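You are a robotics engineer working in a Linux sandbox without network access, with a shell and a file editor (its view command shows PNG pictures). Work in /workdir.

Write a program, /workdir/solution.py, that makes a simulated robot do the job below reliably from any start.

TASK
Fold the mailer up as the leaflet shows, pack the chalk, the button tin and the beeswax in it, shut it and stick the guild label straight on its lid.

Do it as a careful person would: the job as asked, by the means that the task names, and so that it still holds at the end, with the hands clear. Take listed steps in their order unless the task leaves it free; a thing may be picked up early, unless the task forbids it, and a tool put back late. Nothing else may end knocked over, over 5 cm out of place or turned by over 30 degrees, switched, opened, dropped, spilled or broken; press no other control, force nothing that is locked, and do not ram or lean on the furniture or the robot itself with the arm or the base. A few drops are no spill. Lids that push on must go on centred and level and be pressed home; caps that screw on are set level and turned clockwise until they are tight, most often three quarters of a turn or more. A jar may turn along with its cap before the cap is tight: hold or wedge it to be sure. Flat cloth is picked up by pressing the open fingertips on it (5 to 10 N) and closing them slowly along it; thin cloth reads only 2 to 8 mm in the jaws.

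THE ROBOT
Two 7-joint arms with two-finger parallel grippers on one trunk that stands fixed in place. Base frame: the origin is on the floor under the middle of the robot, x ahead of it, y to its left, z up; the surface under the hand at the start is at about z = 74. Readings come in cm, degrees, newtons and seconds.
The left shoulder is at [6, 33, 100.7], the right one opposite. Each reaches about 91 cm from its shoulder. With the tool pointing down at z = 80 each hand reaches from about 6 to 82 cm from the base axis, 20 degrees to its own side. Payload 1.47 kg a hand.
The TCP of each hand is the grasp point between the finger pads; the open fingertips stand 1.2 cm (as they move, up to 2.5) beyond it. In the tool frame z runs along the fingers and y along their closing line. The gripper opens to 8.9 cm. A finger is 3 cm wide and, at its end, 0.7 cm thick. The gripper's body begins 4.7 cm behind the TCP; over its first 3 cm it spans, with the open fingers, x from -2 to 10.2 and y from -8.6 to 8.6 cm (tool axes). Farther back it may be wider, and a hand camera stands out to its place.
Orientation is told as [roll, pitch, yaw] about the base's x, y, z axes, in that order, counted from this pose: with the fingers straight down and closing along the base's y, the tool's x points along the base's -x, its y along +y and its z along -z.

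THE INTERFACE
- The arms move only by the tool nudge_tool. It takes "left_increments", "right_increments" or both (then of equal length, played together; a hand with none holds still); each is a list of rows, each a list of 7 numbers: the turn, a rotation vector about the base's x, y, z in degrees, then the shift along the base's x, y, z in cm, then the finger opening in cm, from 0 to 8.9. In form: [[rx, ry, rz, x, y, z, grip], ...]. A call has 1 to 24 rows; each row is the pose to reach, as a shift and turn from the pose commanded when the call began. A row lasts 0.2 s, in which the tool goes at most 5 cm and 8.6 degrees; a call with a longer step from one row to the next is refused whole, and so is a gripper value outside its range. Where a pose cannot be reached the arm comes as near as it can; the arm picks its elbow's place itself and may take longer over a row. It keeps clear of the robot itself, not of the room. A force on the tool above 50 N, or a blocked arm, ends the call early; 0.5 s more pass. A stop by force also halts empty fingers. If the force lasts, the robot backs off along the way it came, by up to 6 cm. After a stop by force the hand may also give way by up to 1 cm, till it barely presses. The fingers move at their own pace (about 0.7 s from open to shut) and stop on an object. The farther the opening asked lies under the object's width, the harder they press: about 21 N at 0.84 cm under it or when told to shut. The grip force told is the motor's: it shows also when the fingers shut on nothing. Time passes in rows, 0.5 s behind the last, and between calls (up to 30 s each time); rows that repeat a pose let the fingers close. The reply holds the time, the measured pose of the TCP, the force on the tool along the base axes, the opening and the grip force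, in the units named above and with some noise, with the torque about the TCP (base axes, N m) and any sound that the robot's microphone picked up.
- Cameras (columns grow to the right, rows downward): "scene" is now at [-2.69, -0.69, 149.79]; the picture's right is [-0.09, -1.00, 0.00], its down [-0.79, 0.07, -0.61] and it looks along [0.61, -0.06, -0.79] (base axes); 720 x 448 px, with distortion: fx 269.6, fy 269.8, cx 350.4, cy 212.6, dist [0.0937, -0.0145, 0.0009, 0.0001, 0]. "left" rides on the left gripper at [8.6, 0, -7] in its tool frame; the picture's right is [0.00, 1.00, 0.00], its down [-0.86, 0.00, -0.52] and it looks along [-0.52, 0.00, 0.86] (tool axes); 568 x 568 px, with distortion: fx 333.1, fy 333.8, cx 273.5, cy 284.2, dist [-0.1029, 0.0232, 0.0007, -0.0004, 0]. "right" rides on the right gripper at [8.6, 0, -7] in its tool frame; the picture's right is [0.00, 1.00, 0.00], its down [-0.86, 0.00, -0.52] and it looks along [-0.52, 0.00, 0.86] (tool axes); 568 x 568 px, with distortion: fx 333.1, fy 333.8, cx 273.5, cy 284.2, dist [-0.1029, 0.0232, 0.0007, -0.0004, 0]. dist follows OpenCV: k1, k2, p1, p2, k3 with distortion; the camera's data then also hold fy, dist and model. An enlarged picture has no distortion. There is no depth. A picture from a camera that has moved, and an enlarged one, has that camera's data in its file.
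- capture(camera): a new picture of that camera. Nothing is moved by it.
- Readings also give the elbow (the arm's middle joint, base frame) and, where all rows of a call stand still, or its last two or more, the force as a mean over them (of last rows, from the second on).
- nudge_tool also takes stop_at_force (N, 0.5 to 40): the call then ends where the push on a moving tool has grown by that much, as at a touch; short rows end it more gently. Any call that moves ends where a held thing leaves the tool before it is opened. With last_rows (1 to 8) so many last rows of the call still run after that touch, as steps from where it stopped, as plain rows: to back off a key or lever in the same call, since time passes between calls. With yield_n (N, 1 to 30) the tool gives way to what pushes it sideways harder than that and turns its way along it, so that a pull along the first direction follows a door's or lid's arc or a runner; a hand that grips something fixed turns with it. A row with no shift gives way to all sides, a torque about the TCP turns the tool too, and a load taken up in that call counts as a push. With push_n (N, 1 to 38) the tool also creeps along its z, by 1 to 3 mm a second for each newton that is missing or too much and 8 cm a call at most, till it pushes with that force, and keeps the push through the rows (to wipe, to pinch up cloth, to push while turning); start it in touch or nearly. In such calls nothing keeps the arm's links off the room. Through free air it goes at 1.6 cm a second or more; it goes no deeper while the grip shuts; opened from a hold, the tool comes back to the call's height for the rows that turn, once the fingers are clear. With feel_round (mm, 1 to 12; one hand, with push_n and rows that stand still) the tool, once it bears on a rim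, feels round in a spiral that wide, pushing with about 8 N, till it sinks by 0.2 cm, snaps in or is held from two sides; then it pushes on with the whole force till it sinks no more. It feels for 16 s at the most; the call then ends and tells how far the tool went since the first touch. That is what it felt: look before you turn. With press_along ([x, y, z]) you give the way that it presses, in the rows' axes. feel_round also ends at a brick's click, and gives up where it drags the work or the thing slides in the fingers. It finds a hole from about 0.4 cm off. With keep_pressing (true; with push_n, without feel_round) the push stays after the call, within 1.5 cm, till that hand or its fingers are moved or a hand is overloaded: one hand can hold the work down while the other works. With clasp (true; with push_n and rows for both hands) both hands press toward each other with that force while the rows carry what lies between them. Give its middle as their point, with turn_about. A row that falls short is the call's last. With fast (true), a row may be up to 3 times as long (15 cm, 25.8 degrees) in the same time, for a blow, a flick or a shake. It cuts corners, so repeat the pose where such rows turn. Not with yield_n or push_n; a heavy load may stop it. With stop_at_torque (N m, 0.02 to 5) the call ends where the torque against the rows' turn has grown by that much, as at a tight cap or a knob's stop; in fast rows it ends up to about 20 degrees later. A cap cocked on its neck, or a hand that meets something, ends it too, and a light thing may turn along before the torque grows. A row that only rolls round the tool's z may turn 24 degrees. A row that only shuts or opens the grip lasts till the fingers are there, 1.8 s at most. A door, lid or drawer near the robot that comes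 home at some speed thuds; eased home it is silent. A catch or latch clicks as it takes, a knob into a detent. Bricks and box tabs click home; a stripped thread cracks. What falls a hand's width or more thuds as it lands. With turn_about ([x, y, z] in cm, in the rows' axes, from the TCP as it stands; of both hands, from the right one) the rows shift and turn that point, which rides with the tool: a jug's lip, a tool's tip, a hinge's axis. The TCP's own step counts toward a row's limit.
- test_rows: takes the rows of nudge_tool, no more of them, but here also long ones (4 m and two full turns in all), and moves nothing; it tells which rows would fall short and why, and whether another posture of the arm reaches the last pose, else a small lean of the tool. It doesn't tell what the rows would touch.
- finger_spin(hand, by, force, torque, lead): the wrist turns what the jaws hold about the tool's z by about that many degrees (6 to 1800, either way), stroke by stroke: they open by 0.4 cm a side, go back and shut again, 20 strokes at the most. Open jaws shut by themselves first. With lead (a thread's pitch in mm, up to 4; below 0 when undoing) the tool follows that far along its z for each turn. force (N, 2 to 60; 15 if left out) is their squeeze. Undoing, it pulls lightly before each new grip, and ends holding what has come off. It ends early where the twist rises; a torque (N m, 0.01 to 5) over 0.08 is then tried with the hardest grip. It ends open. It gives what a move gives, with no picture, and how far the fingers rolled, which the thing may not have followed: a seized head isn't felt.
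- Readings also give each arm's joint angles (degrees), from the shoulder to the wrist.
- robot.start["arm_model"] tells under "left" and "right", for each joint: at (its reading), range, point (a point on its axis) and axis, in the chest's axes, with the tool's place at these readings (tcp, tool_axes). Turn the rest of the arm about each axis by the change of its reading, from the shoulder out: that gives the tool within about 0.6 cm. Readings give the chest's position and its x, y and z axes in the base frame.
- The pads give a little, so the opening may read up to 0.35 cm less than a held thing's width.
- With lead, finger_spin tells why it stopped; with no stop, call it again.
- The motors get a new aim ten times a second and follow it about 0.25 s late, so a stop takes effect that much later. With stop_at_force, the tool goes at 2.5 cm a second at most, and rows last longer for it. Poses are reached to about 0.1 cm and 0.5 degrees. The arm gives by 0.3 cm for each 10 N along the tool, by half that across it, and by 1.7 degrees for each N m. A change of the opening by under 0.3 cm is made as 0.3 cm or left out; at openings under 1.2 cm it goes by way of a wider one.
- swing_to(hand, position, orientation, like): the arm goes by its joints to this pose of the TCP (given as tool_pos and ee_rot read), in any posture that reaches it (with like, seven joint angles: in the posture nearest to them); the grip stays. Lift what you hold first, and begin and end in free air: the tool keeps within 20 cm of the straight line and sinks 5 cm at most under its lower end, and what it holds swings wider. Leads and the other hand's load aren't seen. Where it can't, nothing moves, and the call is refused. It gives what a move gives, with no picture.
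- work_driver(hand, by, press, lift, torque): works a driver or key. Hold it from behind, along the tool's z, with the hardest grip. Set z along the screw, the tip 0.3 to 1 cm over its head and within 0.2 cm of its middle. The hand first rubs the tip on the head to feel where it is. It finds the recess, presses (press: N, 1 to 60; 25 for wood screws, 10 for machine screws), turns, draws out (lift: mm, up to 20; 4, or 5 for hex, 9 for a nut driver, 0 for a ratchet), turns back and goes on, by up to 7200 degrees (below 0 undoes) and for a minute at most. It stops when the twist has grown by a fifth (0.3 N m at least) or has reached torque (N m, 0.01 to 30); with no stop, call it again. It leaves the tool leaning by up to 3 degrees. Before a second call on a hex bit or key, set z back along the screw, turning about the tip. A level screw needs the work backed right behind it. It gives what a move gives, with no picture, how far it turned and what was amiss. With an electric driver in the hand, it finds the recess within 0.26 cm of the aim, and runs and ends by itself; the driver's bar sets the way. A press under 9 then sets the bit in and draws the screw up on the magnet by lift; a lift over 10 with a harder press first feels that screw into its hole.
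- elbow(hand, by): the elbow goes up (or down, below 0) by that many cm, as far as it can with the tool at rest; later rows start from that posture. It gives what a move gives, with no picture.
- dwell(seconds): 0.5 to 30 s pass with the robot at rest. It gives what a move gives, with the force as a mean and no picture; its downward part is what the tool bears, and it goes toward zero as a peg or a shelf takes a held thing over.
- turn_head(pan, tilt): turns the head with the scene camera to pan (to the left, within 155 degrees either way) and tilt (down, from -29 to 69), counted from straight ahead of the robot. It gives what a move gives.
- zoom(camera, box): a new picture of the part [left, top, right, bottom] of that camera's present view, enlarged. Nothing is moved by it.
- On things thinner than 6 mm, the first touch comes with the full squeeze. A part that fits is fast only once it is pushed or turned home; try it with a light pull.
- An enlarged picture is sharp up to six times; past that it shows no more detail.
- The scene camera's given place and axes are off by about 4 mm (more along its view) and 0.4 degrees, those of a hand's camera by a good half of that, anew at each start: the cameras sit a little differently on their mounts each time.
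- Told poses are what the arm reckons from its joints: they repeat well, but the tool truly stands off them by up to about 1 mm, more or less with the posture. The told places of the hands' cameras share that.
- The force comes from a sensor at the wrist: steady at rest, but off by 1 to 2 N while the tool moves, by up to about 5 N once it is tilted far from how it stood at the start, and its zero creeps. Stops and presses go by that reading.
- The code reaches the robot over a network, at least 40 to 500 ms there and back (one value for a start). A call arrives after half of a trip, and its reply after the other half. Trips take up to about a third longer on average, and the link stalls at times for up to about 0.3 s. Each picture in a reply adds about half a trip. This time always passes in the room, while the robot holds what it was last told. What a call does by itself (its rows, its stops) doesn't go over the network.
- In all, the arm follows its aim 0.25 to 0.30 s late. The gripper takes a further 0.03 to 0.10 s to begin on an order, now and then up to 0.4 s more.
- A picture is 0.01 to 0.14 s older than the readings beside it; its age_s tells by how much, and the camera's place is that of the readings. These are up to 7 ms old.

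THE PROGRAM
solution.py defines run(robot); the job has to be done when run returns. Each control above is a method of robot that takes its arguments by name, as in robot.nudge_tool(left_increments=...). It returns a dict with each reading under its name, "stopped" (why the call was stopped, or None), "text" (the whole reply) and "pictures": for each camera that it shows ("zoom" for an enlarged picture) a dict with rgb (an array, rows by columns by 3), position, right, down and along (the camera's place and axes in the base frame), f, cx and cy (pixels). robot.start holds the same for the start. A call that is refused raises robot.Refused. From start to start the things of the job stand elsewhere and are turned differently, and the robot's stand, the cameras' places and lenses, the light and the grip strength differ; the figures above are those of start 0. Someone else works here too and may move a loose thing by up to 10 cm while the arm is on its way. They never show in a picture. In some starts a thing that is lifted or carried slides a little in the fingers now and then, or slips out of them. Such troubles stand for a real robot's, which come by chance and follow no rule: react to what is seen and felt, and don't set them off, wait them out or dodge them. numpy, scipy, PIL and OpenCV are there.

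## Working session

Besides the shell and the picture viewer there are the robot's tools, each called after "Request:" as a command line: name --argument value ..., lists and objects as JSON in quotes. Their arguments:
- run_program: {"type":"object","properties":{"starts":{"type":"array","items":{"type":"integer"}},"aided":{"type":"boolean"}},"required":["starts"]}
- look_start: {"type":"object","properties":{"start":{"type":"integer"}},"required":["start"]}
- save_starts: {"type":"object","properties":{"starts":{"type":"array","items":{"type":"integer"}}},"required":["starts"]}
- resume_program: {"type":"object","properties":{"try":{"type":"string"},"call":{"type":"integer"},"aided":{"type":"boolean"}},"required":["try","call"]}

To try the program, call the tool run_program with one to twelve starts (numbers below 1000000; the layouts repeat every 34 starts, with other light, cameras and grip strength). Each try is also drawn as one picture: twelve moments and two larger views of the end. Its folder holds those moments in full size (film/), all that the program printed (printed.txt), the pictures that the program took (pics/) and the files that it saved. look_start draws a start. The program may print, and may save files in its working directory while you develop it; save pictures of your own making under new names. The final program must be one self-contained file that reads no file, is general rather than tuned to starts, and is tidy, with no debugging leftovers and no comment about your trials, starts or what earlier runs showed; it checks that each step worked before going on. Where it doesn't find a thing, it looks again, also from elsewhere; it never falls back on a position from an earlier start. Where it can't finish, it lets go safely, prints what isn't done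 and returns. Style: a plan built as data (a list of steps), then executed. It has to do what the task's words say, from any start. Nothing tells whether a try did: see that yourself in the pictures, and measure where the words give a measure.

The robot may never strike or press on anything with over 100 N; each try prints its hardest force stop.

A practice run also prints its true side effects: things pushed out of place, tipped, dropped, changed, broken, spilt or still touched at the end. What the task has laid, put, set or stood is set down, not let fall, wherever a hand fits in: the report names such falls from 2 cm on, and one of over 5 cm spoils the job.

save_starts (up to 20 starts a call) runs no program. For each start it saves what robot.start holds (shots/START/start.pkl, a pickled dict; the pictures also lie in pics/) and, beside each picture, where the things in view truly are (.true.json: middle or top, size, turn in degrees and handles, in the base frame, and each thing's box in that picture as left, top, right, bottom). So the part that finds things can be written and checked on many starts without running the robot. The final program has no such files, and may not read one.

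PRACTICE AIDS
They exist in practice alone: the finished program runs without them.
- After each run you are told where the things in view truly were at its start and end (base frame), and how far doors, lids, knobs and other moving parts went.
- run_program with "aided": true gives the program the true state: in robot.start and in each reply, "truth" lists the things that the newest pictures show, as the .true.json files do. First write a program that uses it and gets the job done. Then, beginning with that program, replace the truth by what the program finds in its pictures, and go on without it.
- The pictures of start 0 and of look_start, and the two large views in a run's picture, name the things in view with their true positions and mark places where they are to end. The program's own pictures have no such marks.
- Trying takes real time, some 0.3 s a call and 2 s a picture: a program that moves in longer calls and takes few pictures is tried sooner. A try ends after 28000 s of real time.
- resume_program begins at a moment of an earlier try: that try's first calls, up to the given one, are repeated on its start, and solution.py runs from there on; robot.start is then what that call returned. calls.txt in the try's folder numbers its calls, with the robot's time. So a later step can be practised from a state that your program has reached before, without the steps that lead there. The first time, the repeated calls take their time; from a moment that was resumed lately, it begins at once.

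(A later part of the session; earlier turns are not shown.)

```bash
cd /workdir && cat src/d_table.py
```

```text
# ---------------------------------------------------------------- the table

# What the hands sweep while they fold, in the mailer's frame: on its right at the height of the
# label feeder, and all round at the height of the items.
FOLDING_ROOM = [(0, -8), (40, -8), (40, 2), (29.5, 2), (29.5, 14), (15, 15), (14, 28), (0, 28)]
FOLDING_FLOOR = [(-27, -14), (-29, 0), (-25, 12), (-15, 28), (15, 28), (25, 12), (29, 0), (27, -14)]

# A closed finger stands here in the corner between a side flap and an ear.
CORNER = vec(13.9 + 1.6 + 0.1, 5.3 + 0.65 + 0.1, 0)

# Pairs of such corners, by their sides along v: the two diagonals, and those behind the flaps.
DIAGONALS = ((-1, 1), (1, -1))
BEHIND = (1, 1)

# Balls that hold the camera, the knuckles, the palm and the wrist: x, y, z in the tool's frame, and radius.
HAND_BULK = np.array([(9.5, 0, -8.5, 3.2), (0, -5, -4, 1.8), (0, 5, -4, 1.8), (0.5, 0, -7.5, 4),
                      (-3, 0, -11.5, 3.5), (0, 0, -20, 5)])


def covered(outlines):
    """The cells of the plan that lie in some outlines."""
    image = np.zeros((len(PLAN_X), len(PLAN_Y)), np.uint8)
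    for outline in outlines:
        cv2.fillPoly(image, [cells(outline)[:, ::-1].round().astype(np.int32)], 1)
    return image > 0


def distances(taken):
    return ndimage.distance_transform_edt(~taken) * CELL


def around(place, radius):
    """The cells of the plan near a place."""
    return covered([place.world(flat(ring(radius, 12)))])


def look_up(plan, points):
    return ndimage.map_coordinates(plan, np.moveaxis(cells(points), -1, 0), order=1, mode='nearest')


class Job:
    """The robot, and what it knows of the things on the table."""

    def __init__(self, robot):
        self.rig = Rig(robot)
        self.left, self.right = self.rig.left, self.rig.right
        self.edge = None
        self.room = None
        self.bench = None
        self.creases = {}
        self.loose = {}
        self.label_side = None

    @property
    def box(self):
        return self.rig.box

    def hands_aside(self):
        """Both hands go up and out of the head's view."""
        for hand in (self.left, self.right):
            aside = Pose(vec(34, -44 * hand.side, 105), down(-60 * hand.side), hand.aim.opening)
            if norm(hand.aim.position - aside.position) > 1:
                hand.retreat((0, 0, 0), 14)
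                hand.travel(aside)

    def overview(self):
        return self.rig.close_up([vec(x, y, TABLE) for x in (32, 90) for y in (-60, 64)], 2)

    def views(self):
        """Pictures of the table: from the head, then enlarged, then from the hands."""
        yield self.overview()
        for y in (35, 0, -35):
            yield self.rig.close_up(vec(60, y, TABLE), 26)
        for hand, (x, y) in itertools.product((self.left, self.right), ((48, 34), (56, 12))):
            self.hands_aside()
            hand.travel(Pose(vec(x, -hand.side * y, 108), down(-15 * hand.side), OPEN))
            picture = hand.picture()
            self.hands_aside()
            yield picture

    def find(self, name, first=None):
        """Where the flat mailer, the label or an item is now."""
        on_table = np.outer((PLAN_X > self.edge) & (PLAN_X < self.edge + 48), np.abs(PLAN_Y) < 57)
        for picture in itertools.chain([first] if first else [], self.views()):
            place = find_flat_mailer(picture) if name == 'mailer' else find_thing(picture, name, on_table)
            if place:
                return place
        raise Failed(f'the {name} is not to be found')

    def survey(self):
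        """Find the loose things, and how far each spot is from all that must not be pushed."""
        self.hands_aside()
        picture = self.overview()
        self.edge = find_table_edge(picture)
        self.rig.box = self.find('mailer', picture)
        self.loose = {name: self.find(name, picture) for name in ITEMS}
        known = [self.box.world(corners) for corners in folded({})]
        known += [place.world(prism(ring(3.6, 12), 0, 2)) for place in self.loose.values()]
        bare = picture.mask('wood') | picture.mask('beeswax') | (picture.silhouette(known) > 0)
        taken = (picture.plan(bare) < 0.5) & (PLAN_X > self.edge + 2)[:, None]
        self.room = distances(ndimage.binary_opening(taken, np.ones((5, 5))))

    def fit(self, place, changes, stride=1):
        """The mailer's place and creases, supposing some changes of these, and how badly that fits."""
        creases = {**self.creases, **dict(changes)}
        picture = self.rig.close_up(place.world(np.vstack(folded(creases))), 3 + stride)
        free = [name for name in ('lid', 'back') if name in creases][:1]
        place, angles, misfit = fit_mailer(picture, place, creases, free, stride)
        return place, {**creases, **angles}, misfit

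    def look(self, changes=(), limit=8):
        """Find the mailer anew, farther off if need be; it must show some changes of its creases."""
        place, creases, misfit = self.fit(self.box, changes)
        if misfit > limit:
            place, creases, misfit = self.fit(self.fit(self.box, changes, 10)[0], changes)
        if misfit > limit:
            raise Failed('the mailer has not taken the shape it should have')
        self.rig.box, self.creases = place, creases


def calibrate(job):
    """Learn how the head's camera sits by looking at the robot's own fingertips."""
    hands = (job.left, job.right)
    job.hands_aside()
    for hand in hands:
        hand.travel(tips_at((52, -13 * hand.side, TABLE + 14), down(180), 7))
    job.rig.move({hand: [tips_at((52, -13 * hand.side, TABLE + 4), down(180), 7)] for hand in hands})
    picture = job.rig.close_up([hand.tips() for hand in hands], 8)
    errors = [finger_error(picture, hand) for hand in hands]
    if norm(errors[0] - errors[1]) > 0.8:
        raise Failed('the head does not see the fingertips clearly')
    job.rig.head_error = job.rig.head_error + np.mean(errors, 0)


# ---------------------------------------------------------------- moving the items

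# Across which of its widths an item can be taken: the heading of the jaws' line, and that width.
WIDTHS = {'button tin': [(yaw, 4.6) for yaw in range(0, 360, 15)],
          'beeswax': [(yaw, 4.2) for yaw in range(30, 360, 60)],
          'chalk': [(90, 3.8), (270, 3.8), (0, 5.8), (180, 5.8)]}


class Grasp(namedtuple('Grasp', 'yaw width lean offset spin')):
    """A hold on an item: the jaws close along u of a place, and the tool points toward its v."""

    @property
    def wide(self):
        return min(self.width + 2.4, OPEN)

    @property
    def tight(self):
        return self.width - 0.8

    def pose(self, place, opening, height=0.0, tilt=0.0):
        """The tool with the item at a place, raised by a height and tilted along the jaws' line."""
        item = place.axes @ ry(tilt)
        grip = vec(0, self.offset, 1.6 * cs(self.lean)[1] + 0.25)
        return tips_at(place(0, 0, height) + item @ grip, item @ rx(self.lean) @ down(90 + self.spin), opening)


def moving_grasps(name):
    """All holds; those with the camera on the far side may lean most, and reach farthest."""
    return [Grasp(yaw, width, lean, lean / 45, spin) for yaw, width in WIDTHS[name]
            for spin, leans in ((180, (8, 18, 28, 36, 44)), (0, (18, 28))) for lean in leans]


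def packing_grasps(name):
    """Holds with the camera on the near side, which fit in front of the open lid."""
    if name == 'chalk':
        return [Grasp(yaw, width, 8, -1.2, 0) for yaw, width in WIDTHS[name][:2]]
    return [Grasp(yaw, width, 20, 0.4, 0) for yaw, width in WIDTHS[name]]


def clearance(job, name, grasp, place, card):
    """How far a hand that comes down on an item stays from other things, and from some points of card."""
    position, rotation, _ = grasp.pose(place, grasp.wide)
    fingers = place.world([(side * (grasp.wide / 2 + 0.7), grasp.offset + v, 1) for side in (-1, 1) for v in (-1.2, 1.2)])
    balls = np.vstack([fingers, position + HAND_BULK[:, :3] @ rotation.T])
    radii = np.r_[[0.7] * len(fingers), HAND_BULK[:, 3]]
    gaps = [(look_up(job.room, balls) - np.minimum(radii, 1.5)).min()]
    gaps += [norm(finger - other.origin) - 3.3 for finger in fingers for other in job.loose.values()
             if other is not job.loose[name]]
    for height in (0, 3, 6, 9, 12) if job.creases else ():
        gaps.append((np.linalg.norm(card[:, None] - balls - (0, 0, height), axis=-1) - radii).min())
    return min(gaps)


def choose_grasp(job, name, grasps):
    """The best of some holds that the left arm reaches clear of other things, or None."""
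    item, linkage = job.loose[name], job.left.linkage
    card = job.box.world(card_points(job.creases))
    rated = []
    for grasp in grasps:
        place = Place(item.origin, item.yaw + grasp.yaw)
        outward = wrap(place.yaw + 90 - heading(item.origin - linkage.shoulder))
        gap = clearance(job, name, grasp, place, card)
        if gap > 0 and (abs(outward) < 100 if grasp.spin else not -40 < outward < 0):
            turn = abs(outward) if grasp.spin else 60 + abs(outward % 360 - 45)
            lean = np.interp(grasp.lean, (0, 36, 44), (0, 1.8, 12))
            rated.append((turn / 30 + lean + grasp.width + 4 * max(0, 1.5 - gap), grasp))
    found = []
    for cost, grasp in sorted(rated):
        if found and cost > min(found)[0]:
            break
        place = Place(item.origin, item.yaw + grasp.yaw)
        postures = [linkage.upright(grasp.pose(place, grasp.wide, height)) for height in (0, 12)]
        if all(joints is not None and linkage.margins(joints).min() > 12 for joints in postures):
            found.append((cost + max(0, 75 - postures[1][3]) / 5, grasp))
    return min(found)[1] if found else None


def agreeing(name, seen, expected):
    """The place where an item was seen, if that is about where it was expected; else None."""
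    if seen and norm(seen.origin - expected.origin) < 1.5:
        turn = wrap(seen.yaw - expected.yaw, SHAPES[name].symmetry)
        return Place(seen.origin, expected.yaw + turn) if abs(turn) < 20 else None
    return None


def close_on(hand, grasp, place):
    """Come down on an item and shut the jaws. True if they hold something of its width."""
    hand.move(grasp.pose(place, grasp.wide, 2.8))
    if hand.move(grasp.pose(place, grasp.wide), step=0.5, stop_at_force=10):
        return False
    hand.grip(grasp.tight)
    return abs(hand.width - grasp.width) < 0.6 and hand.reading('grasp_force') > 5


def pick_up(job, name, grasps):
    """Look at an item from just above it, then take it. Gives the hold and its place, or None.

    Where the hand does not find the item as expected, the head looks again and has the last word.
    """
    hand, confirmed = job.left, None
    for _ in range(4):
        grasp = choose_grasp(job, name, grasps)
        if grasp is None:
            return None
        expected = job.loose[name]
        place = Place(expected.origin, expected.yaw + grasp.yaw)
        hand.travel(grasp.pose(place, grasp.wide, 12))
        hand.move(grasp.pose(place, grasp.wide, 6))
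        seen = agreeing(name, find_thing(hand.picture(), name, around(expected, 5)), expected) or confirmed
        if seen:
            place = Place(seen.origin, seen.yaw + grasp.yaw)
            if close_on(hand, grasp, place):
                hand.load = name
                return grasp, place
            hand.grip(grasp.wide)
        hand.move(grasp.pose(place, grasp.wide, 12))
        job.hands_aside()
        job.loose[name] = job.find(name)
        confirmed = agreeing(name, job.loose[name], expected)
    raise Failed(f'the {name} could not be taken')


def lifted(job, place):
    """The first stops of a carry: up from a place, and out from beside the standing mailer."""
    u, v, _ = job.box.local(place.origin)
    clear = Place(job.box(min(u, -24), v), place.yaw) if job.creases and abs(v) < 18 else place
    return (place, 2.6, 0), (clear, 2.6, 0)


def carry(hand, grasp, *stops):
    """Carry an item through (place, height, tilt) stops, turning it the way the wrist can."""
    def unwound(place):
        least = heading(place.origin - hand.linkage.shoulder) - 110 - grasp.spin
        return (place.yaw - least) % 360 + least

    poses = [grasp.pose(stops[0][0], grasp.tight, *stops[0][1:])]
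    for ends in zip(stops, stops[1:]):
        first, last = [vec(*place.origin[:2], unwound(place), height, tilt) for place, height, tilt in ends]
        count = int(np.ceil(norm((last - first) / (8, 8, 30, 8, 30))))
        poses += [grasp.pose(Place(q[:2], q[2]), grasp.tight, *q[3:]) for q in np.linspace(first, last, count + 1)[1:]]
    hand.move(*poses)


def set_down(hand, grasp, place, height=0.0, tilt=0.0, gap=2.0):
    """Lower an item until it is down or rests on something, and let it go."""
    if hand.width < grasp.width - 0.6:
        hand.lose_load()
    hand.move(grasp.pose(place, grasp.tight, height, tilt), step=0.5, stop_at_force=6)
    hand.load = None
    hand.grip(grasp.width + gap)
    hand.shift((0, 0, 2.5), step=1)


def put_aside(job, name, needed):
    """Move an item to the nearest free spot, well within reach, outside a needed part of the plan."""
    hand, x, y = job.left, PLAN_X[:, None], PLAN_Y[None, :]
    taken = pick_up(job, name, moving_grasps(name))
    if taken is None:
        raise Failed(f'the {name} is out of reach')
    grasp, place = taken

    def away_from(point):
        return np.hypot(x - point[0], y - point[1])

    reach = away_from(hand.linkage.shoulder)
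    wants = [5.5 - distances(needed), 10 - job.room, job.edge + 5 - x, y - 49,
             job.bench.origin[1] + 28 + (y - 33) / 6 - y, reach - 63 - grasp.lean / 5,
             np.interp(grasp.lean, (8, 36, 44), (10, 66, 77)) - reach,
             *[9 - away_from(job.loose[other].origin) for other in job.loose.keys() - {name}]]
    cost = away_from(place.origin) + 30 * sum(np.maximum(0, want) for want in wants)
    row, column = np.unravel_index(np.argmin(cost), cost.shape)
    middle = vec(PLAN_X[row], PLAN_Y[column])
    spot = Place(middle, heading(middle - hand.linkage.shoulder[:2]) - (135 if grasp.width > 5 and grasp.spin else 45))
    carry(hand, grasp, *lifted(job, place), (spot, 2.6, 0))
    set_down(hand, grasp, spot)
    hand.move(grasp.pose(spot, hand.aim.opening, 12))
    job.loose[name] = Place(middle, spot.yaw - grasp.yaw)


def clear_away(job, needed, awkward):
    """Put aside the items that lie in a part of the plan, and those awkward to pack; True if any did."""
    near = {name: look_up(distances(needed), [place.origin])[0] for name, place in job.loose.items()}
    badly_placed = [name for name in sorted(near, key=lambda name: -job.loose[name].origin[0])
                    if near[name] < 4 or awkward and choose_grasp(job, name, packing_grasps(name)) is None]
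    for name in badly_placed:
        put_aside(job, name, needed)
    return bool(badly_placed)


# ---------------------------------------------------------------- bringing the flat mailer

def choose_bench(job):
    """Where to fold: lid away from the robot, front wall over the table's edge, clear of the feeder."""
    x = np.clip(46, job.edge + 6, job.edge + 8.25)
    benches = [Place((x, y), -90) for y in range(2, 13)]
    sweeps = [covered([bench.world(flat(FOLDING_ROOM))]) for bench in benches]
    return benches[int(np.argmax([min(job.room[sweep].min(), 2.5) for sweep in sweeps]))]


def corner_fingers(place, corners):
    """The left and the right finger's points in two corners of the flat mailer."""
    points = place.world(CORNER * np.c_[(-1, 1), corners, (0, 0)])
    return points[np.argsort(-points[:, 1])]


def plan_slide(job):
    """The cheapest way to just behind the bench, as strokes: corners to hold, and places on the way."""
    end = job.bench(0, 3)
    xs, ys = end[0] + np.arange(-10, 30, 2), end[1] + np.arange(-30, 21, 2)
    yaws = job.bench.yaw + np.arange(0, 360, 6)
    grid = np.stack(np.meshgrid(xs, ys, TABLE, indexing='ij'), -1)
    rim = np.vstack([np.linspace(a, b, 3) for panel in PANELS.values()
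                     for a, b in zip(panel.outline, np.roll(panel.outline, 1, 0))])
    rim = np.c_[rim, np.zeros(len(rim))]

    def over(value):
        return np.maximum(0, value) ** 2

    cost = np.empty((2, len(yaws), len(xs), len(ys)))
    for index, yaw in enumerate(yaws):
        turned = Place((0, 0), yaw)
        lying = (1 + 0.02 * np.linalg.norm(grid[:, :, 0] - end, axis=-1)
                 + 10 * over(2.5 - look_up(job.room, grid + rim @ turned.axes.T).min(-1))
                 + over(job.edge + 7 - grid[:, :, 0, 0] - turned(0, 7.7)[0]))
        for hold, corners in enumerate(DIAGONALS):
            offsets = corner_fingers(turned, corners) - turned.origin
            fingers = grid + offsets
            reach = np.linalg.norm((fingers - [job.left.linkage.shoulder, job.right.linkage.shoulder])[..., :2], axis=-1)
            slant = abs(heading(offsets[0]) - 90)
            cost[hold, index] = lying + 0.05 * over(slant - 58) + 1e4 * (slant > 77) + (
                0.3 * over(reach - 69) + 1e3 * over(reach - 80) + 10 * over(job.edge + 2.5 - fingers[..., 0])
                + 8 * over(9.5 - look_up(job.room, fingers))).sum(-1)

    goal = (0, np.abs(xs - end[0]).argmin(), np.abs(ys - end[1]).argmin())
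    to_go = np.full(cost.shape, np.inf)
    to_go[(slice(None), *goal)] = 0
    for _ in range(90):
        onward = ndimage.minimum_filter(to_go, (1, 3, 3, 3), mode=('nearest', 'wrap', 'nearest', 'nearest'))
        to_go = np.minimum(to_go, cost + np.minimum(onward, to_go[::-1] + 20))

    cell = (np.abs(wrap(yaws - job.box.yaw)).argmin(), np.abs(xs - job.box.origin[0]).argmin(),
            np.abs(ys - job.box.origin[1]).argmin())
    hold = int(to_go[(slice(None), *cell)].argmin())
    strokes = [(DIAGONALS[hold], [job.box])]
    while cell != goal:
        around = [((cell[0] + a) % len(yaws), cell[1] + b, cell[2] + c)
                  for a, b, c in itertools.product((0, -1, 1), repeat=3)
                  if 0 <= cell[1] + b < len(xs) and 0 <= cell[2] + c < len(ys)]
        best = min(around[1:], key=lambda other: to_go[hold][other])
        if to_go[1 - hold][cell] + 20 < to_go[hold][best]:
            hold = 1 - hold
            strokes.append((DIAGONALS[hold], [strokes[-1][1][-1]]))
        else:
            cell = best
            strokes[-1][1].append(Place((xs[cell[1]], ys[cell[2]]), yaws[cell[0]]))
    if len(strokes[-1][1]) == 1:
        strokes[-1][1].append(Place(end, job.bench.yaw))
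    return strokes


def slide_mailer(job, corners, places):
    """Stand a closed finger in each of two corners and take the mailer through some places.

    False if the mailer was no longer at the first of them.
    """
    hands = (job.left, job.right)
    middle_yaw = places[len(places) // 2].yaw

    def poses(place, outward=0.0, height=0.0):
        found = {}
        for hand, point in zip(hands, corner_fingers(place, corners)):
            point = point + place.axes @ (np.sign(place.local(point)) * (outward, outward, 0))
            away = (point - hand.linkage.shoulder) * (1, 1, 0)
            half_turns = np.round((-140 * hand.side - middle_yaw) / 180)
            rotation = (about(np.cross(away, (0, 0, 1)), np.clip((norm(away) + height / 2 - 68.5) * 2.2, 0, 30))
                        @ down(place.yaw + 180 * half_turns))
            lowest = np.abs(rotation[2, :2]) @ (1.6, 0.65)
            bearing = np.interp(point[0] - job.edge, (0, 1.5, 3), (-0.25, 0, 0.2))
            found[hand] = tips_at(point + (0, 0, lowest + height - bearing), rotation, 0)
        return found

    def go(*stops, **options):
        job.rig.move({hand: [stop[hand] for stop in stops] for hand in hands}, **options)

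    for hand, pose in poses(places[0], 1.5, 13).items():
        hand.travel(pose)
    go(poses(places[0], 1.5, 3))
    job.look(limit=20)
    if norm(job.box.origin - places[0].origin) > 1 or abs(wrap(job.box.yaw - places[0].yaw)) > 4:
        return False
    go(poses(job.box, 1.5, 1.5))
    go(poses(job.box, 1.5), poses(job.box), step=0.5)
    go(*map(poses, places[1:]), step=2, turn=4)
    go(poses(places[-1], 0.8), poses(places[-1], 0.8, 13))
    job.rig.box = places[-1]
    return True


def bring_mailer(job):
    """Slide the flat mailer to the bench, after clearing the items out of its way.

    The last push leaves it at a known distance, by which the head's camera is set right once more.
    """
    for turn in range(12):
        job.survey()
        job.bench = choose_bench(job)
        u, v, _ = job.bench.local(job.box.origin)
        if abs(u) < 2.2 and 1.5 < v < 6 and abs(wrap(job.box.yaw - job.bench.yaw)) < 8:
            job.bench = Place(job.bench(u, 0), job.bench.yaw)
            strokes = [(BEHIND, [job.box, job.bench])]
        else:
            strokes = plan_slide(job)
        needed = [job.bench.world(flat(FOLDING_FLOOR))]
        for corners, places in strokes:
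            needed += [place.world(flat(panel.outline)) for place in places for panel in PANELS.values()]
            needed += [point + flat(ring(4.5, 8)) for place in places for point in corner_fingers(place, corners)]
        if clear_away(job, covered(needed), awkward=turn < 2):
            continue
        if slide_mailer(job, *strokes[0]) and strokes[0][0] == BEHIND:
            job.look()
            error = job.bench.local(job.box.origin)[1] - 0.22
            if abs(error) < 0.7 and abs(wrap(job.box.yaw - job.bench.yaw)) < 1.5:
                job.rig.head_error = job.rig.head_error + error * job.bench.axes[:, 1]
                return job.look()
    raise Failed('the mailer could not be brought to the front of the table')
```

```bash
cd /workdir && cat src/e_fold.py
```

```text
# ---------------------------------------------------------------- folding
# A crease springs back by almost half of its bend, so each one is bent well past square.

def ready(job, left=None, right=None):
    """Bring the hands to stances in free air, with their elbows up."""
    for hand, stance in ((job.left, left), (job.right, right)):
        if stance:
            hand.travel(hand.pose_of(stance))


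def pinch(hand, stance, least=0.15):
    """Shut the jaws on card, at a stance."""
    hand.go(stance)
    if not least < hand.width < 1.6:
        raise Failed(f'the {hand.name} hand has not got hold of the mailer')


def fold_front_wall(job):
    """A closed finger cams the overhanging front wall up, while the other hand holds the base down."""
    left, right = job.left, job.right

    def finger(v, z, lean):
        c, s = cs(lean)
        return 4, v - 0.65 * c, z - 0.65 * s, 0, -lean, 90, 0

    def wall(angle, radius):
        c, s = cs(angle)
        return vec(-5.15 - radius * c - 0.14 * s, 0.14 + radius * s - 0.14 * c)

    def past_edge(angle, depth, lean, bite):
        c, s = cs(lean)
        return finger(*wall(angle, 6.1 - bite) + (depth * s - 0.62 * c, -depth * c - 0.62 * s), lean)

    def on_face(angle, radius, lean):
        return finger(*wall(angle, radius), lean)

    job.look(limit=70)
    if norm(job.box.origin - job.bench.origin) > 1.5:
        bring_mailer(job)
    ready(job, right=(12, -13, 13, 0, -7, 90, 0), left=(9, 2, 13, 0, 35, 0, 4))
    job.rig.go({right: [(12, -13, 10), (8, -13, 8)], left: [(7, 2, 8), (-3, 1.4, 1)]})
    left.press(26)
    right.go((4, -14.5, 4, 0, -28), past_edge(0, 3.2, 28, -1.2))
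    right.go(*[past_edge(angle, depth, 28, bite) for angle, depth, bite in (
        (0, 3.2, 0), (0, 3.1, 0.3), (4, 2.9, 0.3), (10, 2.7, 0.3), (20, 2.4, 0.3), (30, 2.1, 0.2))], step=0.6)
    right.go(*[past_edge(angle, 1.8, lean, 0) for angle, lean in ((40, 27), (50, 26), (60, 25))],
            *[on_face(angle, 4.5, 25) for angle in range(70, 111, 10)],
            on_face(120, 4.5, 30), on_face(130, 4.5, 35), on_face(156, 4.5, 35), step=1)
    job.rig.dwell(3)
    right.go(on_face(120, 4.7, 30), on_face(100, 4.7, 25), on_face(80, 4.7, 25),
            (4, -9, 5), (4, -10, 14, 0, 0), (22, -8, 14))
    left.shift((0, 0, 2.5))
    left.go((4, 2, 12, 10, 10, 30), (18, -2, 14, 20, 0, 60))
    job.look({'front': 80, 'left front ear': -9, 'right front ear': -9})


def on_front(opening=0.0, radius=3.2, raised=0.0, angle=80):
    """The jaws astride the front wall, folded by an angle, with the base raised about the back crease."""
    c, s = cs(angle)
    v, z = -10.3 - radius * c, radius * s
    c, s = cs(raised)
    return (4 + (radius - 3.2) * 0.6, 5.15 + v * c + z * s, 0.14 - v * s + z * c,
            36, raised + angle - 90, 90, opening)


def start_back_crease(job):
    """Hold the back wall down and lift the base by the front wall; pressed flat again, it raises the lid."""
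    left, right = job.left, job.right
    ready(job, left=(14, 8.2, 13, 35, 0, 90, 0), right=(10, -4, 13, 30, -10, 90, 4.5))
    right.go(on_front(4.5, 9.5), on_front(4.5), step=3)
    pinch(right, on_front())
    left.go((5, 8.2, 1.6, 40))
    left.press(10)
    right.go(*[on_front(raised=angle) for angle in range(5, 51, 5)])
    job.rig.dwell(1.5)
    landed = right.go(*[on_front(raised=angle) for angle in range(45, 24, -5)], stop_at_force=10)
    left.shift((0, 0, 1.5))
    left.go((19, 8.2, 12))
    if not landed:
        right.go(*[on_front(raised=angle) for angle in range(20, -1, -5)], stop_at_force=10)
    right.grip(4.5)
    right.go(on_front(4.5, 10), (16, -3, 13))
    ready(job, right=(14.8, -1.5, 13, 45, 0, 90, 4))
    right.go((14.8, -1.5, 1.8))
    right.press(22)
    job.look({'back': 17})
    if job.creases['back'] < 12:
        raise Failed('the lid has not risen from the table')


def fold_back_wall(job):
    """Sweep the lid up with open jaws, then bend the back wall over with a closed finger."""
    left, right = job.left, job.right

    def astride(v, z, a=2.0):
        return a, v - OPEN / 2, z, 0, 0, 90, OPEN

    def lid_end(angle):
        return vec(5.15, -2.8) + 21.55 * vec(*cs(angle))

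    def behind(angle, radius, lean):
        (c, s), (lean_c, lean_s) = cs(angle), cs(lean)
        return (2, 5.15 + radius * c + 0.14 * s + 0.65 * lean_c, 0.14 + radius * s - 0.14 * c - 0.65 * lean_s,
                0, lean, 90, 0)

    ready(job, left=(12, 20, 16, 0, 0, 90, OPEN))
    left.go(astride(26.6, 13, 5), astride(26.6, 8, 4), astride(26.6, 3.6, 4))
    left.go(*[astride(*lid_end(angle), a=4 if angle < 40 else 2) for angle in range(18, 110, 10)], step=3)
    left.go(*[astride(*lid_end(angle)) for angle in (95, 80, 65, 52)], astride(21.8, 15, 5), astride(21.8, 19.5, 5),
            (5, 22.3, 18.5, 0, -3, 90, 0), (5, 22.3, 18.5), (5, 22.5, 12.5, 0, 0))
    left.go(*[(2, *lid_end(angle) + (1.27, 0)) for angle in (48, 55, 65, 75, 85)], behind(95, 18.7, 0),
            behind(105, 18.7, 5), behind(115, 18.5, 10), behind(120, 16, 15), behind(122, 4.8, 20), step=3)
    left.go(*[behind(angle, 4.6, 20) for angle in (132, 142, 160)], step=1)
    job.rig.dwell(3)
    left.go(behind(140, 4.7, 20), behind(125, 4.8, 20), behind(121, 16, 15), behind(115, 18.5, 10),
            behind(100, 18.7, 0), behind(80, 18.7, 0), (2, 11, 25), (18, 11, 25))
    right.shift((0, 0, 2.5))
    right.go((22, 0, 14, 30))
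    job.look({'back': 78, 'left back ear': -6, 'right back ear': -6})
    if job.creases['back'] < 62:
        raise Failed('the back wall does not stand')


def on_lid(angle, opening=0.0, out=0.0, raised=0.0):
    """The jaws astride the lid and its tuck flap, with the back wall folded by an angle."""
    (c, s), radius = cs(angle), 15.2 + out
    return 5.8 + out * 0.6, 5.15 + radius * c, 0.14 + radius * s + raised, 40, 90 - angle, 90, opening


def hold_lid(job):
    """Unless it does so already, the left hand steadies the mailer by its lid."""
    left, angle = job.left, job.creases['back']
    if not left.pinching:
        ready(job, left=on_lid(angle, 7, 12), right=(22, 0, 14, 30, 0, 90, 0))
        left.go(on_lid(angle, 7, 8), on_lid(angle, 7), step=3)
        pinch(left, on_lid(angle))
        left.go(on_lid(77, raised=-0.1))
        job.look({'back': 77}, limit=30)


def on_side_wall(opening=0.0, tilt=0.0, raised=0.0):
    """The jaws astride a locked side wall, with the mailer tilted about that wall's foot."""
    c, s = cs(tilt)
    return 9.46 - 0.47 * c + 3.3 * s, -0.5, 0.47 * s + 3.3 * c + raised, tilt, -20, 0, opening


def touching(point, normal, lean_a, lean_v, spin):
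    """The stance in which a closed finger touches, at a point, a face with a given normal."""
    corners = np.array([(x, y, -start) for half, _, outer, start in FINGER_PARTS
                        for x in (-half, 0, half) for y in (-outer, outer)])
    corners = corners @ (rx(-lean_v) @ ry(lean_a) @ down(90 - spin)).T
    normal = unit(normal)
    depth = corners @ normal
    contact = np.average(corners, 0, np.exp((depth.min() - depth) / 0.15))
    contact -= normal * (contact @ normal - depth.min())
    return (*(vec(*point) - contact), lean_a, lean_v, spin, 0)


def bend_ear(job, hand, stance_at):
    """Push an ear in and far over; stance_at gives the finger's stance for each of its angles."""
    hand.go(*map(stance_at, range(0, 151, 15)))
    job.rig.dwell(3)
    hand.go(*map(stance_at, (135, 115, 95, 75)))


def fold_right_ears(job):
    right = job.right
    hold_lid(job)
    for end, z in ((-1, 2.1), (1, 1.85)):
        def stance_at(ear):
            c, s = cs(ear)
            v = 5.15 + z * cs(80)[0] - 3.3 * s + 0.14 * c + 0.65 * np.clip((90 - ear) / 15, -1, 1)
            lean = (42, 0) if end < 0 else (np.interp(ear, (45, 110), (48, 46)), np.interp(ear, (30, 100), (0, -17)))
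            return 10.1 + 3.3 * c + 0.14 * s, end * v, z, *lean, 90, 0

        right.go((17, 2 * end, 7, *stance_at(0)[3:]), (18, 9 * end, 6), (stance_at(0)[0], 9 * end, z))
        bend_ear(job, right, stance_at)
        right.go((15, 2.5 * end, 3), (17, 2 * end, 7))
    right.go((24, 0, 10, 45, 0))
    job.look({'right front ear': 85, 'right back ear': 85})


def raise_outer_wall(job, hand):
    """From under the side flap, lift it until it stands."""
    def under(angle):
        lean, late = np.interp(angle, (15, 60), (45, 0)), np.interp(angle, (55, 88), (0, 1))
        (c, s), (lean_c, lean_s), half = cs(angle), cs(lean), np.interp(lean, (0, 8), (1.27, 1.6))
        return (9.3 + 13 * c - 2.4 * lean_s + half * lean_c, np.interp(angle, (15, 55, 88), (-3, -1.6, 2.3)),
                max(0.14 + 13 * s - 2.4 * lean_c - half * lean_s, 1.4) + 0.65 * late, lean, -24 * late, 2 * lean, 0)

    hand.go(*map(under, (20, 25, 30, 37, 45, 52, 60, 70, 80, 88)), step=2)
    if job.fit(job.box, {f'{hand.name} outer': 85})[2] > 40:
        raise Failed('the side flap has not risen')


def jaws(inner, outer, z, lean=24):
    """The jaws astride a side wall, with the pads at two values of a."""
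    return (inner + outer) / 2, 2.3, z + 1.6 * cs(lean)[1], 0, -lean, 0, outer - inner


def roll_inner_wall(hand):
    """Roll the inner wall over the ears and draw it up against the outer wall."""
    def rolling(angle, opening):
        c, s = cs(angle)
        inner = 9.95 - 4.95 * s + 0.14 * c
        return jaws(inner, inner + opening, 6.3 + 4.95 * c + 0.14 * s)

    hand.go(rolling(10, 0), rolling(30, 0), rolling(30, 2.8), rolling(30, 5.6), rolling(30, 5.6), step=1.5)
    hand.go(rolling(45, 5.6), rolling(60, 5.6), rolling(75, 5.6), jaws(4.6, 10.2, 6.6), jaws(4.5, 10.1, 5.6), step=1)
    hand.go(jaws(4.6, 9.8, 4.6), jaws(4.9, 9.6, 3.4), jaws(5.3, 9.5, 2.2), jaws(5.8, 9.5, 1.2), jaws(6.3, 9.5, 0.8),
            step=0.6)
    hand.go(jaws(7.2, 9.5, 0.8), jaws(7.9, 9.5, 0.9), *[jaws(8.62, 9.37, 0.9)] * 3, step=0.5)


def press_wall(hand, inner, outer):
    """Bear down on a side wall's top with the palm, the pads at two values of a."""
    for z in (0.8, 0.4, 0.1, -0.15, -0.4, -0.65):
        hand.go(jaws(inner, outer, z, 33), step=0.25)
        if hand.force[2] > 25:
            break
    hand.go(jaws(inner, outer, 1.2, 33), step=0.4)


def seat_tab(job, hand):
    """Press the wall until its tab clicks into the slot; the jaws ease first, to let the ears settle."""
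    clicks = job.rig.clicks
    for inner in (8.55, 8.45, 8.62, 8.5):
        hand.go(jaws(8.15, 9.45, 1, 28), jaws(inner, 9.37, 1, 30), jaws(inner, 9.37, 1.2, 33), step=0.25)
        press_wall(hand, inner, 9.37)
        if job.rig.clicks > clicks:
            break
    hand.go(*[jaws(7.2, 10.7, 1.7, 33)] * 2)


def check_locked(job, side):
    parts = [f'{side} {part}' for part in ('front ear', 'back ear', 'outer', 'top', 'inner')]
    job.look({'lid': 0, **dict.fromkeys(('front', 'back', *parts), 90)})


def lock_right_wall(job):
    """The left hand lifts the mailer by its lid, so that a right finger gets under the side flap."""
    left, right = job.left, job.right
    hold_lid(job)
    job.rig.go({left: [on_lid(80), on_lid(76, raised=6.5)], right: [(26, -3, 5, 45, 0, 90, 0), (25, -3, 1.4)]})
    right.go((21.5, -3, 1.4))
    if left.go(on_lid(80, raised=0.2), stop_at_force=9) or not left.pinching:
        right.go((27, -3, 1.4))
        raise Failed('the lid has slid in the jaws')
    left.go(on_lid(86), on_lid(90, raised=-0.15), step=2)
    raise_outer_wall(job, right)
    roll_inner_wall(right)
    left.go(on_lid(90))
    left.go(on_lid(90, 5))
    left.go(on_lid(90, 5, 9), (12, -2, 22, 36, -5), on_front(4.5, 9.5), on_front(4.5))
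    pinch(left, on_front())
    left.go(on_front(angle=88.5), turn=2)
    seat_tab(job, right)
    left.go(*[on_front(4.5, angle=88.5)] * 2)
    job.rig.go({left: [on_front(4.5, 10, angle=90), (20, -6, 14)], right: [(9, -2, 9), (16, -4, 14)]})
    check_locked(job, 'right')


def hold_right_wall(job):
    """Unless it does so already, the right hand steadies the mailer by its locked wall."""
    right = job.right
    if not right.pinching:
        ready(job, left=(22, 0, 14, 30, 0, 90, 0), right=(11, -2, 13, 0, -20, 0, 3.5))
        right.go((9, -2, 12), on_side_wall(3.5))
        pinch(right, on_side_wall(), 0.6)
        right.go(on_side_wall(raised=-0.4))
        job.look(limit=30)


def fold_left_ears(job):
    left = job.left
    hold_right_wall(job)
    for end in (-1, 1):
        def stance_at(ear, clear=0.0):
            c, s = cs(ear)
            point = (9 + 3.3 * c + (0.14 + clear) * s, end * (5.15 - 3.3 * s + (0.14 + clear) * c), 4.3)
            return touching(point, (s, end * c, 0), 70, -5, 100)

        outside = stance_at(0, 2)
        left.go((17, 2 * end, 7, *outside[3:]), (17, outside[1], outside[2] + 0.5), outside)
        bend_ear(job, left, stance_at)
        left.go((15, 2.5 * end, 4))
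    left.go((19, 1, 7, 45, 0, 90))
    job.look({'left front ear': 85, 'left back ear': 85})


def lock_left_wall(job):
    """The right hand tilts the mailer, so that a left finger gets under the side flap."""
    left, right = job.left, job.right
    hold_right_wall(job)
    job.rig.go({left: [(26, -3, 7, 45, 0, 90, 0), (25, -3, 4)], right: [on_side_wall(tilt=4), on_side_wall(tilt=9)]})
    left.go((25, -3, 1.4), (21.5, -3, 1.4))
    right.go(on_side_wall(tilt=4), on_side_wall(), on_side_wall(raised=-0.3), turn=3)
    raise_outer_wall(job, left)
    roll_inner_wall(left)
    seat_tab(job, left)
    press_wall(left, 7.2, 10.7)
    right.go(on_side_wall(), on_side_wall(3.5), on_side_wall(3.5), jaws(7.2, 10.7, 1.7, 33))
    press_wall(right, 7.2, 10.7)
    job.rig.go({hand: [(9, -2, 9), (16, -4, 14), (24, -4, 18)] for hand in (left, right)})
    check_locked(job, 'left')


# ---------------------------------------------------------------- packing

# Where each item goes (u, v), and the tilt that keeps the gripper's knuckles off the side walls.
PACKING = {'button tin': (-4.7, 1.6, 15), 'beeswax': (4.9, 1.6, -15), 'chalk': (0, -0.6, 0)}


def lies_inside(job, name):
    picture = job.rig.close_up(job.box(0, 0, 2), 12)
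    place = find_thing(picture, name, covered([job.box.world(flat(oblong(16, 9)))]))
    return place is not None and np.all(np.abs(job.box.local(place.origin)[:2]) < (7.5, 4))


def put_in(job, name):
    """Carry an item low to the mailer's left side, lift it over the wall and set it down."""
    hand = job.left
    u, v, tilt = PACKING[name]

    def over(u, v, turn=0):
        return Place(job.box(u, v), job.box.yaw + turn)

    taken = pick_up(job, name, packing_grasps(name))
    if taken is None:
        put_aside(job, name, covered([job.box.world(flat(FOLDING_FLOOR))]))
        taken = pick_up(job, name, packing_grasps(name))
    if taken is None:
        raise Failed(f'there is no hold on the {name} that fits into the mailer')
    grasp, place = taken
    height = CARD + grasp.width / 2 * abs(cs(tilt)[1])
    carry(hand, grasp, *lifted(job, place), (over(-25, -1, 15), 2.6, 0), (over(-22, -1, 15), 9, 0),
          (over(-12, -1), height + 10, tilt), (over(u, -0.5), height + 9, tilt), (over(u, v), height + 6, tilt))
    set_down(hand, grasp, over(u, v), height, tilt, gap=0.7)
    wide = hand.aim.opening
    hand.move(grasp.pose(over(u, v), wide, height + 6, tilt), grasp.pose(over(u, -1), wide, height + 10, tilt),
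              grasp.pose(over(-25, -1, 15), wide, 13))


def pack(job, name):
    if not lies_inside(job, name):
        put_in(job, name)
        if not lies_inside(job, name):
            raise Failed(f'the {name} is not in the mailer')
    del job.loose[name]


# ---------------------------------------------------------------- shutting

def on_rim(opening=0.0, raised=0.0, out=0.0):
    """The jaws astride the top of a side wall, near its front end."""
    return 8.99, -1.6 - 0.57 * out, 4.6 + 0.82 * out + raised, 0, -35, 0, opening


def hold_rim(hand):
    if not hand.pinching:
        hand.travel(hand.pose_of(on_rim(3, 9)))
        hand.go(on_rim(3, 6), on_rim(3))
        pinch(hand, on_rim(), 0.6)
        hand.go(on_rim(raised=-0.3))


def free_rim(hand):
    if hand.pinching:
        hand.go(on_rim(), on_rim(3), on_rim(3))
        hand.go(on_rim(3, out=7), (18, -5, 15, 10, -20))


def fold_tuck_flap(job):
    """Take the flap between almost shut jaws and turn it like a key."""
    hand = job.left

    def fork(angle, opening, out=0.0):
        (c, s), (lean_c, lean_s) = cs(angle), cs(55)
        radius = 2.4 + out * lean_c
        return 4.5 + out * lean_s, 5.15 - radius * s, 16.2 + radius * c, 55, -angle, 270, opening

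    hold_rim(job.right)
    job.look()
    ready(job, left=(22, 3, 26, 0, 0, 270, 5))
    hand.go(fork(0, 5, 8))
    hand.straighten()
    hand.go(fork(0, 5))
    hand.go(fork(0, 0.35), fork(0, 0.35))
    hand.go(*[fork(angle, 0.35) for angle in range(5, 111, 5)])
    job.rig.dwell(2)
    hand.go(*[fork(angle, 0.35) for angle in np.linspace(110, 58, 8)[1:]], fork(58, 3), fork(58, 3), fork(58, 3, 7))
    hand.go((24, 0, 24, 30, 0, 270, 0))
    job.look({'tuck': 58})


def fold_wing(job, side):
    """Push a wing in, then shut the jaws on it and the lid to bend it right over."""
    hand, holder = (job.left, job.right) if side == 'left' else (job.right, job.left)
    z, lean = 11.4, 65

    def pushing(angle, radius, clear=0.0):
        c, s = cs(angle)
        point = (8.2 + radius * c + (0.14 + clear) * s, 5.15 - radius * s + (0.14 + clear) * c, z)
        return (*touching(point, (s, c, 0), lean, 0, 90)[:2], z, lean, 0, 90, 0)

    def astride(a, front, rear):
        return a + 1.6 * cs(lean)[0], (front + rear) / 2, z, lean, 0, 90, rear - front

    hold_rim(holder)
    free_rim(hand)
    hand.travel(hand.pose_of((19, 3, 16, lean, 0, 90, 0)))
    job.look()
    hand.go((17, 5, z + 3), (17, 8, z + 2), pushing(0, 4.5, 1.5))
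    hand.go(*[pushing(angle, radius) for angle, radius in ((0, 4.5), (15, 4.5), (30, 4.4), (45, 4.2), (60, 4))],
            step=1.2)
    hand.go(astride(10.3, 2.3, 5.8), astride(10.3, 2.3, 5.8), astride(8.3, 2, 5.8), astride(6.5, 2.3, 5.6),
            astride(5, 2.4, 5.4), step=1)
    hand.go(astride(5, 3.1, 5.3), astride(5, 3.8, 5.3), astride(5, 3.8, 5.3))
    job.rig.dwell(2)
    hand.go(astride(5, 2.4, 5.7), astride(5, 2.4, 5.7), astride(8, 2, 5.8), astride(14, 2, 5.8), step=1.5)
    hand.go((20, 3, 16))
    job.look({f'{side} wing': 89})


def shut_lid(job):
    """One open jaw leads the tuck flap in behind the front wall while the other brings the lid down."""
    hand = job.right

    def across_corner(lid, tuck, on_lid_at, on_tuck_at):
        c, s = cs(lid)
        along, normal = vec(-c, s), vec(s, c)
        corner = vec(5.15, 6.24) + 9.96 * along
        c, s = cs(tuck)
        first = corner - on_lid_at * along + 0.14 * normal
        second = corner + on_tuck_at * (along * c - normal * s) + 0.14 * (normal * c + along * s)
        return 3, *(first + second) / 2, 0, -heading(first - second), 90, norm(first - second)

    def leading(lid):
        return across_corner(lid, *[np.interp(lid, (27, 60, 90), values)
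                                    for values in ((120, 116, 112), (3.3, 3.2, 1.7), (3, 3.8, 4.3))])

    def on_top(lid, from_end=3.0, raised=0.0):
        c, s = cs(lid)
        radius = 9.96 - from_end
        return 3, 2.65 - radius * c + 0.14 * s, 6.24 + radius * s + 0.14 * c + raised, 0, 0, 90, 5

    free_rim(job.left)
    ready(job, left=(22, -8, 16, 0, 0, 45, 3), right=(16, 3, 25, 20, 0, 90, 4.6))
    job.look()
    hand.go((3, 3.6, 23, 0, 0), (3, 3.9, 19.5, 0, 0, 90, 4))
    hand.go((3, 3.5, 16.3, 0, 0, 90, 4.4), *map(leading, (90, 82, 75, 67, 60, 52, 45, 38, 32, 26)), step=1)
    hand.go(on_top(25, 3.3), on_top(15), on_top(8), step=0.7)
    hand.go(on_top(3), on_top(0), on_top(0, raised=-0.3), step=0.3)
    job.rig.dwell(2)
    hand.go(on_top(0, raised=2), step=1)
    hand.go(on_top(0, raised=9), (22, 0, 18))
    job.look({'lid': 90, 'tuck': 90})
    if job.creases['lid'] < 84:
        raise Failed('the lid does not stay shut')
```

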